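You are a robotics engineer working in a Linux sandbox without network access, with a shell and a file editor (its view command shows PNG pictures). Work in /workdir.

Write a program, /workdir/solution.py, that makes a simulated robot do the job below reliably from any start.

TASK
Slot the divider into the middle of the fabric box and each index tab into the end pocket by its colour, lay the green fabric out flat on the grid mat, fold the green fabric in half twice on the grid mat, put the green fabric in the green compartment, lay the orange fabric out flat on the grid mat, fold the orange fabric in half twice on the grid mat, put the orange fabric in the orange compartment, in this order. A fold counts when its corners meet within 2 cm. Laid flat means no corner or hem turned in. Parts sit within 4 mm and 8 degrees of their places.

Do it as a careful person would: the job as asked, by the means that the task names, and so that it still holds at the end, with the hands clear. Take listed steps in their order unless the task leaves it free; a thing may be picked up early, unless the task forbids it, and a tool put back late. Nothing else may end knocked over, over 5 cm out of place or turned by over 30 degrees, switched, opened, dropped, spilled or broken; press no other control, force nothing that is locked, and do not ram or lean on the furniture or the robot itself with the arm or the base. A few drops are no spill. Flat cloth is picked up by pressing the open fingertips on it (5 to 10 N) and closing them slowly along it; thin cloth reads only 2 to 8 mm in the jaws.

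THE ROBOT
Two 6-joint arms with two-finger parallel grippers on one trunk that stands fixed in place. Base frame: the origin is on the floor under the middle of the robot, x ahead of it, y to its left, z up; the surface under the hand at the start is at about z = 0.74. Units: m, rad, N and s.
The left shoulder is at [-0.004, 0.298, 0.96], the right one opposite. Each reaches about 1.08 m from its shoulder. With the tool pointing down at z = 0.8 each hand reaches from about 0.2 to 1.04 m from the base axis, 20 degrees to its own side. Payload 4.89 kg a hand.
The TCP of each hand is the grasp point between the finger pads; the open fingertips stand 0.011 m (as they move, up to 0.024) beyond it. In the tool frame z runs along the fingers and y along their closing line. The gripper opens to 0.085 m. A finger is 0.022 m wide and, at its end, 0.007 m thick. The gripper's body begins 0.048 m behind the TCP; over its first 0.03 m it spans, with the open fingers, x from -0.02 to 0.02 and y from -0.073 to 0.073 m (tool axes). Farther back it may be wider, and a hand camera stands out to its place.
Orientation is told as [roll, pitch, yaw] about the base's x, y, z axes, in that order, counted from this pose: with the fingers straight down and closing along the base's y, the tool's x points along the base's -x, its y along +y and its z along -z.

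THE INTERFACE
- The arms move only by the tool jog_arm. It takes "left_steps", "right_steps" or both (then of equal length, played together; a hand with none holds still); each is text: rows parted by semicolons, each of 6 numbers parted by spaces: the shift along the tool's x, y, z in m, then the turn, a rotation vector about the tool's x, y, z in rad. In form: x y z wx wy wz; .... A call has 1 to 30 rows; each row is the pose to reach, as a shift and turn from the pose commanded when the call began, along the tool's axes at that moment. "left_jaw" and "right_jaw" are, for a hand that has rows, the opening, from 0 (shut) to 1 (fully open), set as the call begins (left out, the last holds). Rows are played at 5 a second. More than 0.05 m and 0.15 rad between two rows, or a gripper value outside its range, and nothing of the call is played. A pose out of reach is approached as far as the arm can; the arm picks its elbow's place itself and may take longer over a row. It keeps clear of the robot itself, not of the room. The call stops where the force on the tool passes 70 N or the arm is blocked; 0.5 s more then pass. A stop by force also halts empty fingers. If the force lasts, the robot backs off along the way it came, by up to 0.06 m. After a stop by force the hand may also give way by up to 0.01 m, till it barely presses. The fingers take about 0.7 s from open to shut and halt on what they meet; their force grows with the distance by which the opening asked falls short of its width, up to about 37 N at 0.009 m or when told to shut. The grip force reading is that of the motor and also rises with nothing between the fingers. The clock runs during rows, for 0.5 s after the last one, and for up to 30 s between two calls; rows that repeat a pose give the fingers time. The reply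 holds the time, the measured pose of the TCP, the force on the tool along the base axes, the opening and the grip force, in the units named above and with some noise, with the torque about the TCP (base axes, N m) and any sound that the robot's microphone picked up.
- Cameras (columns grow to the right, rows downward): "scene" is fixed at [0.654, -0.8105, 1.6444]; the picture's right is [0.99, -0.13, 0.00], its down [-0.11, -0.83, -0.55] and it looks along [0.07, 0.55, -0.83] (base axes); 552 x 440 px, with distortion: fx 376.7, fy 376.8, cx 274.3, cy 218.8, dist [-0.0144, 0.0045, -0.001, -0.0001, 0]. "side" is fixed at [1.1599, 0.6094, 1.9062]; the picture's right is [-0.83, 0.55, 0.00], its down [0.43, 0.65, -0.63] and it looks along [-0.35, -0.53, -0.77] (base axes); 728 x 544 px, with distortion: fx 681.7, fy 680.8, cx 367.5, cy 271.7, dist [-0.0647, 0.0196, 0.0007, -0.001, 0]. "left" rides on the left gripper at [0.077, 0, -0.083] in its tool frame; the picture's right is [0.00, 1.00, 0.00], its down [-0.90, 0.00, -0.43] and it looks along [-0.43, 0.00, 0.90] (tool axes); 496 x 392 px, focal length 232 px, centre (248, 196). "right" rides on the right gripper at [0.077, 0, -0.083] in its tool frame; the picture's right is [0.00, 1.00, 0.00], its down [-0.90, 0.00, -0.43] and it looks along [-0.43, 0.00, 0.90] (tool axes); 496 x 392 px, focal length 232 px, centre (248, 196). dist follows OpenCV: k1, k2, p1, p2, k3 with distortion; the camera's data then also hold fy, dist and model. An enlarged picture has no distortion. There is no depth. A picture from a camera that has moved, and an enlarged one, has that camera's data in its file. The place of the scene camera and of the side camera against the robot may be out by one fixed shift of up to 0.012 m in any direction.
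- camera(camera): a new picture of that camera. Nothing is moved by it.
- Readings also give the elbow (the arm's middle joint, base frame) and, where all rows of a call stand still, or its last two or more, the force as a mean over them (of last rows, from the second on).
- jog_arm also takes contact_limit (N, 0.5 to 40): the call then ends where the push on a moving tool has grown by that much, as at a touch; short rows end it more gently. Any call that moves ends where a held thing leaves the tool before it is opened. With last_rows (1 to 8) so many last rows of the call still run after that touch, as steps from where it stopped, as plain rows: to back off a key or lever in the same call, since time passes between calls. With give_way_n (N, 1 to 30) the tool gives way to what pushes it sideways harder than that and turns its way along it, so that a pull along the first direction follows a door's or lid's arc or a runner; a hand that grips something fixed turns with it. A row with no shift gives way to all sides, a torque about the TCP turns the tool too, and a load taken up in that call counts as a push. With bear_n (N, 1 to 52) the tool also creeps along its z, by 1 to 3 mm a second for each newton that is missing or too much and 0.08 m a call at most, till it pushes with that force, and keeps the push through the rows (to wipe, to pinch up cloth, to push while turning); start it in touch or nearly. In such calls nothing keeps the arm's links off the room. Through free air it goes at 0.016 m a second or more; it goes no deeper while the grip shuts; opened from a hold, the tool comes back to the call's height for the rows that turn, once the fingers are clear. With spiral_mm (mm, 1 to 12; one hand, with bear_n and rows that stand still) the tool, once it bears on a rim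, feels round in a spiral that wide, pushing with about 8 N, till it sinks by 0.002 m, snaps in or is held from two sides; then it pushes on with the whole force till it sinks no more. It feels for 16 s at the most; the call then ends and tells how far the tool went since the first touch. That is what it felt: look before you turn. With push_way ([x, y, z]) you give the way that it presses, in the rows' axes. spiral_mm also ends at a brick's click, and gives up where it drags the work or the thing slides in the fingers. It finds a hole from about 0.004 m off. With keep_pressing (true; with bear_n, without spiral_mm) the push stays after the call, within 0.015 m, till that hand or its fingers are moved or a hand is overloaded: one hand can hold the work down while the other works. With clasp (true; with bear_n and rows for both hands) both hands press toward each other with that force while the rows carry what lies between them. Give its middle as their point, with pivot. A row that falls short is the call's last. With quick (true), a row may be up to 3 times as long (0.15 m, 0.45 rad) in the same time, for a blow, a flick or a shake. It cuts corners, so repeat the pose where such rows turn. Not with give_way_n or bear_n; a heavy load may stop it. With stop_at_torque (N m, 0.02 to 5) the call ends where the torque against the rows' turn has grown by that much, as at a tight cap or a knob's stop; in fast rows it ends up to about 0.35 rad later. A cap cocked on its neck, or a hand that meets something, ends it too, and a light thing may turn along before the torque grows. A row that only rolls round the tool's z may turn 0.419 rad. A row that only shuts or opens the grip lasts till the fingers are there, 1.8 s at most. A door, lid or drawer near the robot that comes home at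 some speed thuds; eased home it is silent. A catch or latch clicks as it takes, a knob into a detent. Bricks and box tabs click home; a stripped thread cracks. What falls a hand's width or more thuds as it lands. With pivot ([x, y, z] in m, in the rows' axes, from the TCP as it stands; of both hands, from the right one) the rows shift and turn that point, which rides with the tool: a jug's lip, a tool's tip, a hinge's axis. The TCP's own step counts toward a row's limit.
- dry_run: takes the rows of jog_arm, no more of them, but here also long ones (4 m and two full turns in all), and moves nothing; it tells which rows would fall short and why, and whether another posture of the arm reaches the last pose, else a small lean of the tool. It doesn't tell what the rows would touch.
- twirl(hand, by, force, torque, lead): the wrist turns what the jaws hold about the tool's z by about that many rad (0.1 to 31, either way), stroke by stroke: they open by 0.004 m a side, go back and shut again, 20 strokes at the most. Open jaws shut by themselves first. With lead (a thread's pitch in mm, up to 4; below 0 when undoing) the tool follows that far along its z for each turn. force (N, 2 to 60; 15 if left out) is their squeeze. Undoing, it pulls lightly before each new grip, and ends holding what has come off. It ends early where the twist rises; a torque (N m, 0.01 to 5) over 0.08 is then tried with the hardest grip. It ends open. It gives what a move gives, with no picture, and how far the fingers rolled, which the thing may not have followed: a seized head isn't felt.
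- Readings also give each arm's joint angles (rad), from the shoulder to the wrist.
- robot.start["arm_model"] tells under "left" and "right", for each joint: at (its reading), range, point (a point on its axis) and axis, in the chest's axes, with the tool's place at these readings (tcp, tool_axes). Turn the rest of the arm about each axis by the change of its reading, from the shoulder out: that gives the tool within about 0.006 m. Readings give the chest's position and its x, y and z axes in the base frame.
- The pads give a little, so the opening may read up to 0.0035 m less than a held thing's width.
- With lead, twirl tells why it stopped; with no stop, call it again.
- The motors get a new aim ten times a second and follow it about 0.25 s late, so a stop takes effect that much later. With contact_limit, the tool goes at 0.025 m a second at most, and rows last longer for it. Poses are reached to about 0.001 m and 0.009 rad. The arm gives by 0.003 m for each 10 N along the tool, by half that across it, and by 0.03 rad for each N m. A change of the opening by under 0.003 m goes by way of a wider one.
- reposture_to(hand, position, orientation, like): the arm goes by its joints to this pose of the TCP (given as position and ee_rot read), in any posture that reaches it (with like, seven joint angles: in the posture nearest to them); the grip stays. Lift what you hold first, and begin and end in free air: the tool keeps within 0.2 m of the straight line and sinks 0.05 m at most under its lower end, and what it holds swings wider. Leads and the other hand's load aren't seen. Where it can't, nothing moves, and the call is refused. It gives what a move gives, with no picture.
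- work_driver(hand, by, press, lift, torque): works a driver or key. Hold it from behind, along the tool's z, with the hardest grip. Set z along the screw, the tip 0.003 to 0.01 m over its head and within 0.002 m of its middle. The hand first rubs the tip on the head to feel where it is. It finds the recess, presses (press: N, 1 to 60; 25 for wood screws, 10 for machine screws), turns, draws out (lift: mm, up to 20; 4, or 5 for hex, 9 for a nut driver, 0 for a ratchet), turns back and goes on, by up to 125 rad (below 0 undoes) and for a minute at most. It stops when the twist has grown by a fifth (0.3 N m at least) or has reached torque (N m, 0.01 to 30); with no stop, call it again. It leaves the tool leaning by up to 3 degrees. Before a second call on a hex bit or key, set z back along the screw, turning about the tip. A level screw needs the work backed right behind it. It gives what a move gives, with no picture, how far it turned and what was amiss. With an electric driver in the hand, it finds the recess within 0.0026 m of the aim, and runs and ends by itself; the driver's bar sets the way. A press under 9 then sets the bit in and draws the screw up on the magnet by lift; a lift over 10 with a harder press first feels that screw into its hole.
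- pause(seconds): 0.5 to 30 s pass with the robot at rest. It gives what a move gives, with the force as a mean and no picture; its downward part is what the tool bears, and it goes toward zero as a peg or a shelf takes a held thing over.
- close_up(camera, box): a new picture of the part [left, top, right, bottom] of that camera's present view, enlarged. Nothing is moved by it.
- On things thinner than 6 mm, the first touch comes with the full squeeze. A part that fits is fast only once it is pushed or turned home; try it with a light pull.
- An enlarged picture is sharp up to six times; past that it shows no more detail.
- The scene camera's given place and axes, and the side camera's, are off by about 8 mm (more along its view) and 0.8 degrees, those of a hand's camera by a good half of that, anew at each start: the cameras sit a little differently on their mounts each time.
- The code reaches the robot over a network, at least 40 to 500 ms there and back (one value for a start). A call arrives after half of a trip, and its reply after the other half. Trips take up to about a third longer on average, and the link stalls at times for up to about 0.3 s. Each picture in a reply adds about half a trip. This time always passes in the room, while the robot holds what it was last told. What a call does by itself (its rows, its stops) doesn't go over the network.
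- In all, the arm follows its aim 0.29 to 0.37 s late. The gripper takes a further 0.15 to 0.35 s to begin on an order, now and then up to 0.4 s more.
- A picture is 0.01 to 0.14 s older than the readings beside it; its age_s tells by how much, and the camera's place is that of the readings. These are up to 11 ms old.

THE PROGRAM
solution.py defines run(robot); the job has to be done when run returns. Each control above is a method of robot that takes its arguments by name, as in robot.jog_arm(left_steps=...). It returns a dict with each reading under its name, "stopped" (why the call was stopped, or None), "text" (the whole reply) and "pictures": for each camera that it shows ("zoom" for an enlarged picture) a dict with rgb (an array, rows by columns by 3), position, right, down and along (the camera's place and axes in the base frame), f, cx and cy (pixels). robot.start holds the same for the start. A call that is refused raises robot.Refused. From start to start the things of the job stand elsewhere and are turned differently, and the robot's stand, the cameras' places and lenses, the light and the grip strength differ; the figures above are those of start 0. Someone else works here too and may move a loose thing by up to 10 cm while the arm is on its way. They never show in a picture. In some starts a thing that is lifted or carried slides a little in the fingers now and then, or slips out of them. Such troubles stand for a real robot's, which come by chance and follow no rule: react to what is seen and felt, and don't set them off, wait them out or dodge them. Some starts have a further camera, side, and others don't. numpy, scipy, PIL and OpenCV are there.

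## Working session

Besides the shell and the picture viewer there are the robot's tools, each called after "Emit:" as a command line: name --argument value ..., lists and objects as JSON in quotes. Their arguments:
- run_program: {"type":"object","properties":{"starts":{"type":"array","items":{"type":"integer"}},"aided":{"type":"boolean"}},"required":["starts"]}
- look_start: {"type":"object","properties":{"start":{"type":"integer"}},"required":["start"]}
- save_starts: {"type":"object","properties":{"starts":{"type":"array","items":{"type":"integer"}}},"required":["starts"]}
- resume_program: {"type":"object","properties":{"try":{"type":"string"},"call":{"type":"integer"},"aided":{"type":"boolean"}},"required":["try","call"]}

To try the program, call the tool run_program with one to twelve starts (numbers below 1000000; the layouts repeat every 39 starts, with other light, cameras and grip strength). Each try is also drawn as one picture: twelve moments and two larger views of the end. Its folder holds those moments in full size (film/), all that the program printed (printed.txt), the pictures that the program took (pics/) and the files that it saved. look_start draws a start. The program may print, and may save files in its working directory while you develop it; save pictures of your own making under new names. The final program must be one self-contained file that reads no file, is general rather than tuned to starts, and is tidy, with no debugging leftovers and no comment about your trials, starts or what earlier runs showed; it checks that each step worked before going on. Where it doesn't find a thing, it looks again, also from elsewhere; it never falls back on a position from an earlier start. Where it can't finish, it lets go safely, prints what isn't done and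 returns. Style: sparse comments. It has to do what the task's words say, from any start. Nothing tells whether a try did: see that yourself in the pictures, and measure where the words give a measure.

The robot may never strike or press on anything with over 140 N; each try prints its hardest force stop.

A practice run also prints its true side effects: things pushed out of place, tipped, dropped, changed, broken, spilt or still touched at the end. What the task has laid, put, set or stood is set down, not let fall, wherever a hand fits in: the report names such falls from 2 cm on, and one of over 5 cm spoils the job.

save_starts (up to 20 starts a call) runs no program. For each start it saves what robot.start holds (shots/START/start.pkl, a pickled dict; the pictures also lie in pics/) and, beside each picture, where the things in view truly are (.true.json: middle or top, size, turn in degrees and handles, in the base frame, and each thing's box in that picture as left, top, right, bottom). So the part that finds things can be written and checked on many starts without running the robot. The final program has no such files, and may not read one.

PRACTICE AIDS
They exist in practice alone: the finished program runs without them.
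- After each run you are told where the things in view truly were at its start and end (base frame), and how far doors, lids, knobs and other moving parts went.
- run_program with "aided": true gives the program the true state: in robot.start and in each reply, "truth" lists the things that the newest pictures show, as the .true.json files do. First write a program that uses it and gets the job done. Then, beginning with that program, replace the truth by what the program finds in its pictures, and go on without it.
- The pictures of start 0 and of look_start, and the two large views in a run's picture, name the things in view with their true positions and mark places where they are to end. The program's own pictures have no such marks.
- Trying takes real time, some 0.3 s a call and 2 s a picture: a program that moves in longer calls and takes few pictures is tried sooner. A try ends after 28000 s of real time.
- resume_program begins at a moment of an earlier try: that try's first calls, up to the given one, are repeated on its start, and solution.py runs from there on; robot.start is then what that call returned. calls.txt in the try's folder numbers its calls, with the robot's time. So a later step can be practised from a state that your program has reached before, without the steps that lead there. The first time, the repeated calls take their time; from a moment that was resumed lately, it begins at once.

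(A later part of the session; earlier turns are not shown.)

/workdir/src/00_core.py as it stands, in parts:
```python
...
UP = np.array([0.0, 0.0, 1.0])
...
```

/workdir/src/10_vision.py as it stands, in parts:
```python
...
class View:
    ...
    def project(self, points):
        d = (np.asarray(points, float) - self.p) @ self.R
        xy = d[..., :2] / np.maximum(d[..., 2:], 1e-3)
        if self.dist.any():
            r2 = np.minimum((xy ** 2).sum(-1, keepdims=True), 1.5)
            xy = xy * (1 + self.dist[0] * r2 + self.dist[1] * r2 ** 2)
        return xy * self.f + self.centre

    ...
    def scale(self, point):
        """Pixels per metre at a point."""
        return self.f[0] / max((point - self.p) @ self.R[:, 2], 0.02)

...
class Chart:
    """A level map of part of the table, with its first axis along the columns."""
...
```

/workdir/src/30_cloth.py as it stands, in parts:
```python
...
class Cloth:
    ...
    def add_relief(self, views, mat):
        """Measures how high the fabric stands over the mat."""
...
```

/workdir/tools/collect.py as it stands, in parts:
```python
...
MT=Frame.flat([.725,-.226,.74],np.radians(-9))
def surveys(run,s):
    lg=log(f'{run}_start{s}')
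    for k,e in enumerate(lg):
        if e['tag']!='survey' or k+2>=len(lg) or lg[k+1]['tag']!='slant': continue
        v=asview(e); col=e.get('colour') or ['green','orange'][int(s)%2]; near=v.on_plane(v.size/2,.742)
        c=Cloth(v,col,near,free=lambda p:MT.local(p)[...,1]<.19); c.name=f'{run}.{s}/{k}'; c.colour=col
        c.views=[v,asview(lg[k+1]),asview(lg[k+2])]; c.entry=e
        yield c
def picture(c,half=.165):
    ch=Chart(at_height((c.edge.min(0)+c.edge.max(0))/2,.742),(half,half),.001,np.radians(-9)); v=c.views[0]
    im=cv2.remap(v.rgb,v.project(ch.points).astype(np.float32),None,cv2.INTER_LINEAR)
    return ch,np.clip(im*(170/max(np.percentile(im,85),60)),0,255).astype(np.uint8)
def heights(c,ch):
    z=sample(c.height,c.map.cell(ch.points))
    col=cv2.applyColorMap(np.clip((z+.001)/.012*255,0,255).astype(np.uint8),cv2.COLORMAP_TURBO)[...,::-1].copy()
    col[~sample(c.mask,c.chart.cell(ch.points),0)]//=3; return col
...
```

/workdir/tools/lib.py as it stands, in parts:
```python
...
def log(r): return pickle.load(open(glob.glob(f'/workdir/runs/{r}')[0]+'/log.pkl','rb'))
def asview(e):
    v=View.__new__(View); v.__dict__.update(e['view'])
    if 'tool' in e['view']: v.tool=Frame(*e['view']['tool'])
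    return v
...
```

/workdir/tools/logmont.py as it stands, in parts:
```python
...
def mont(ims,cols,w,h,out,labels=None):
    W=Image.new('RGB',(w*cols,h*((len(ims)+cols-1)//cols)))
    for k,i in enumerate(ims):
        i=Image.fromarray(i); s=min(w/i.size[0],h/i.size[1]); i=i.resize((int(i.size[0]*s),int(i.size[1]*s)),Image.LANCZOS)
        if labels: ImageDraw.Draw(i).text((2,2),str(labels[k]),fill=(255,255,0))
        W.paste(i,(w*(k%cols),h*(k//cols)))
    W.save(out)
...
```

View /workdir/view/a.png

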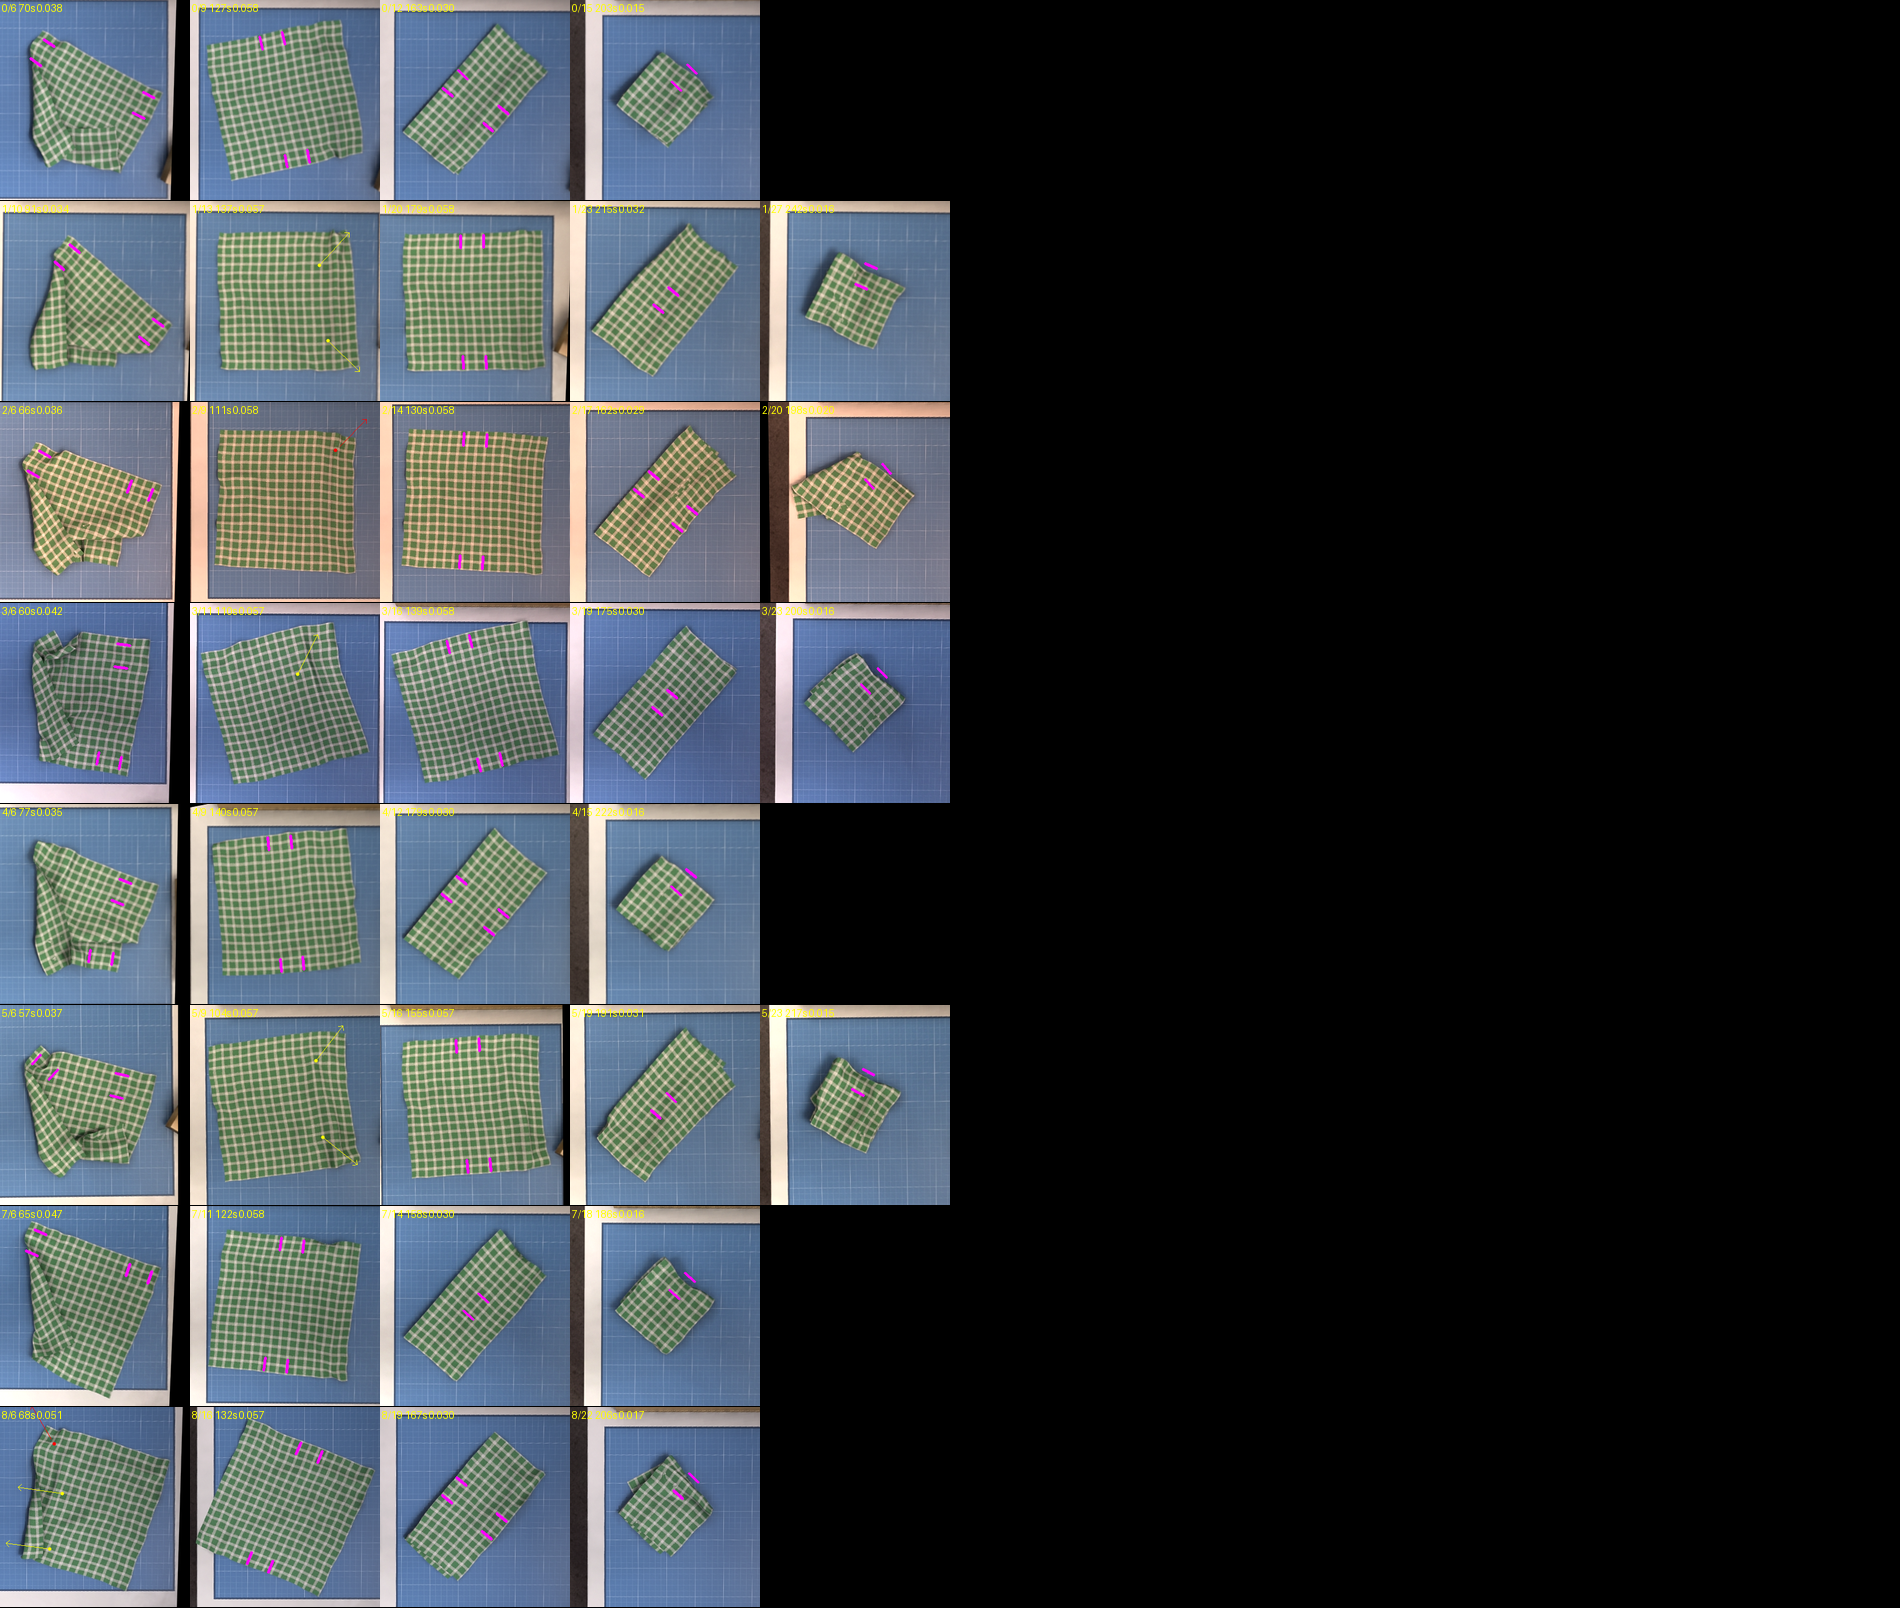

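```bash
cd /workdir/tools && grep -h "closed" ../runs/018_start{0,1,2,3,4,5,6,7,8,9,10,11}/notes.txt | awk '{printf "%s %s %s | ", $2,$5,$6} END {print ""}'; python3 - <<'EOF'
from collect import *
A=[];B=[];C=[];L=[]
for s in range(12):
    cs=list(surveys('018',s))
    ch,im=picture(cs[-1],.1); B.append(im[::-1])
    ch,im=picture(cs[-2],.15); A.append(im[::-1])
    e=[e for e in log('018_start%d'%s) if e['tag']=='stowed'][0]; v=asview(e)
    ch=Chart(np.array([.719,.069,.75]),(.1,.1),.0007,np.radians(-9)); C.append(cv2.remap(v.rgb,v.project(ch.points).astype(np.float32),None,cv2.INTER_LINEAR)[::-1])
ims=A[:6]+B[:6]+C[:6]+A[6:]+B[6:]+C[6:]
mont(ims,6,310,310,'../view/a.png',[str(i) for i in list(range(6))*3+list(range(6,12))*3])
EOF
```

```text
39 1.5 2.0 | 94 2.9 1.5 | 143 1.4 1.8 | 184 2.9 1.8 | 224 2.6  | 31 0.4 2.1 | 63 1.5 2.8 | 110 7.0 2.0 | 198 4.2 1.7 | 230 2.8  | 256 2.5  | 34 2.1 6.4 | 84 1.4 4.4 | 145 2.3 1.6 | 181 1.7 4.1 | 213 2.2  | 31 1.6 1.7 | 79 1.7 2.0 | 157 1.6 2.0 | 186 2.2  | 214 2.3  | 44 1.9 2.9 | 100 1.4 1.9 | 159 1.6 2.1 | 203 2.4 3.4 | 245 2.4  | 30 1.4 2.0 | 77 2.2 2.9 | 173 2.0 1.7 | 204 1.9  | 233 2.4  | 32 1.7 1.5 | 81 1.6 1.5 | 217 1.5 1.6 | 267 1.7 2.1 | 304 2.1 4.7 | 339 2.5  | 33 1.8 1.9 | 87 6.8 2.9 | 140 2.0 5.6 | 172 2.2  | 202 2.4  | 36 5.3 8.0 | 149 1.3 1.4 | 187 2.6 2.6 | 222 2.5  | 33 1.4 2.8 | 83 1.7 1.8 | 156 1.5 1.6 | 187 1.7  | 216 2.4  | 31 1.7 1.4 | 80 6.6 3.7 | 146 1.6 1.6 | 181 3.2 2.2 | 213 2.5  | 33 2.1 6.7 | 66 1.7 1.8 | 115 1.7 2.0 | 289 1.7 1.6 | 337 1.9 2.0 | 368 1.8  | 396 2.1  | 
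```

View /workdir/view/a.png

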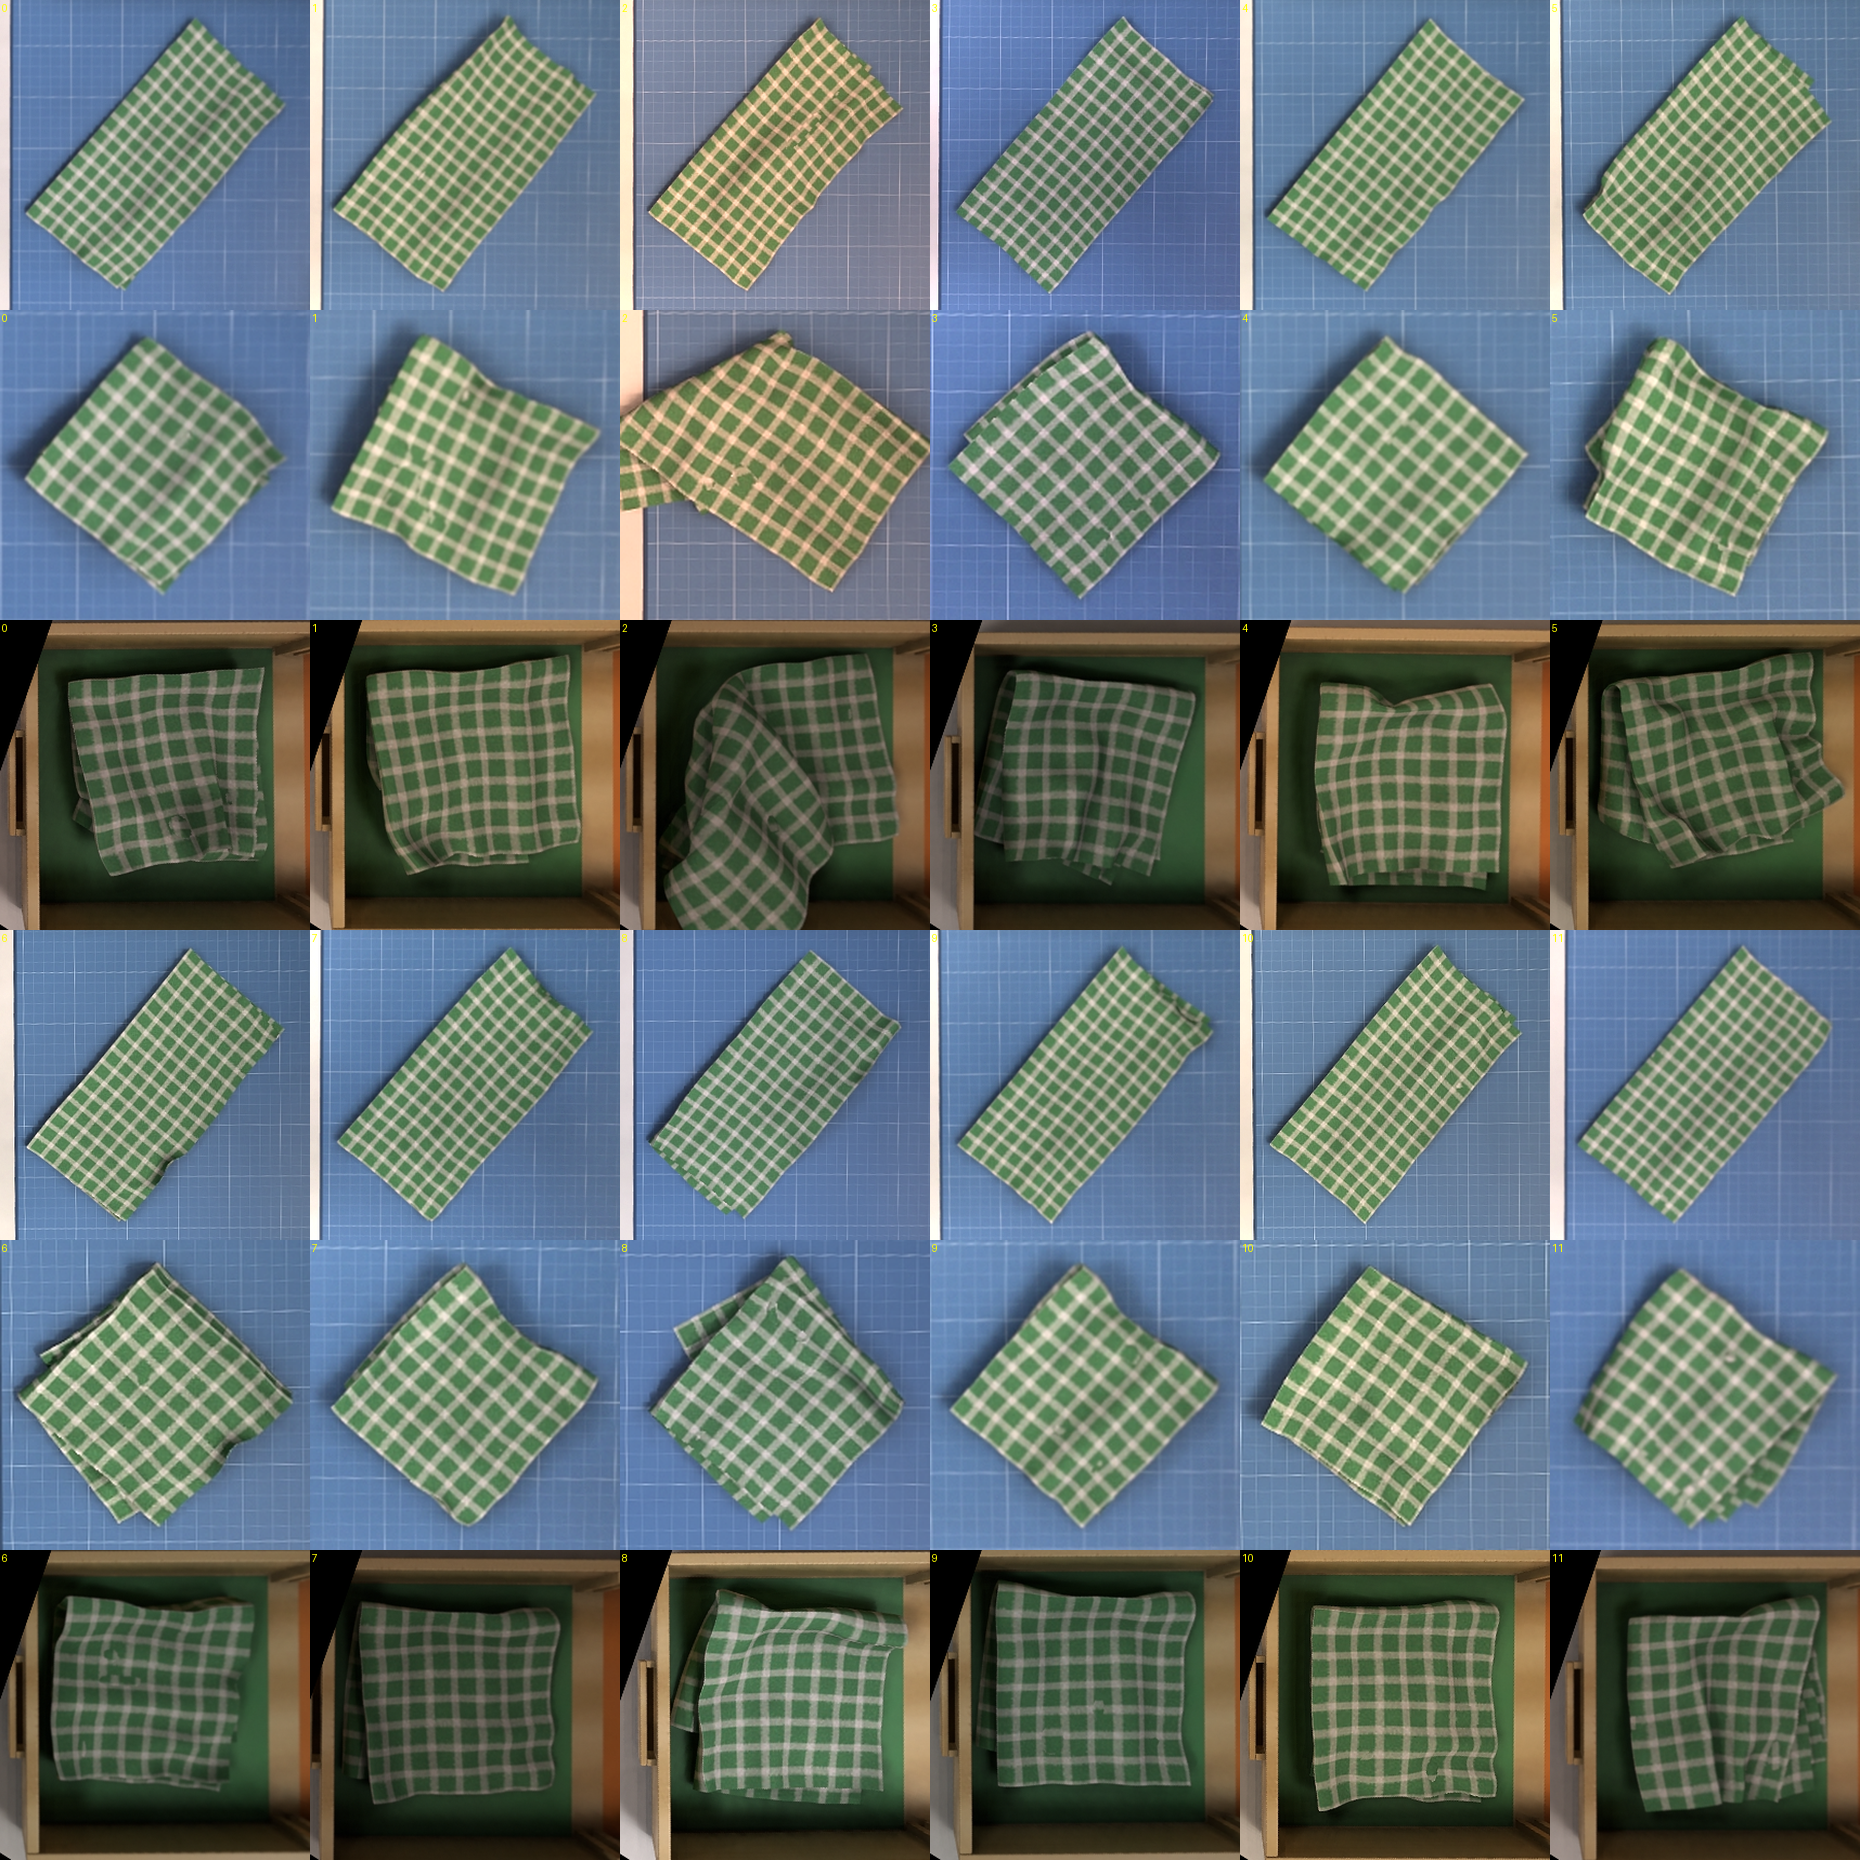

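```bash
cd /workdir/tools && python3 - <<'EOF'
from collect import *
ims=[];L=[]
for tag in ('strip','packet'):
  for s in range(12):
    for e in log('018_start%d'%s):
        if e['tag']==tag:
            v=asview(e); h='right' if tag=='strip' else 'left'; p=np.array(e['read'][h+'_position'])-.06*UP
            c=v.project(p); r=int(.11*v.scale(p))
            ims.append(cv2.resize(cv2.getRectSubPix(v.rgb,(2*r,2*r),tuple(map(float,c))),(300,300))); L.append('%s %d %s'%(tag,s,e['cam']))
mont(ims,6,300,300,'../view/a.png',L)
ims=[];L=[]
for s in range(12):
    c=list(surveys('018',s))[-1]; c.add_relief(c.views,MT); ch,im=picture(c,.1); c.height=c.height*.4; ims.append(heights(c,ch)[::-1]); L.append(str(s))
mont(ims,12,150,150,'../view/b.png',L)
a=cv2.imread('../view/a.png'); b=cv2.imread('../view/b.png'); cv2.imwrite('../view/a.png',np.vstack([a,b]))
EOF
```

```text
(no output)
```

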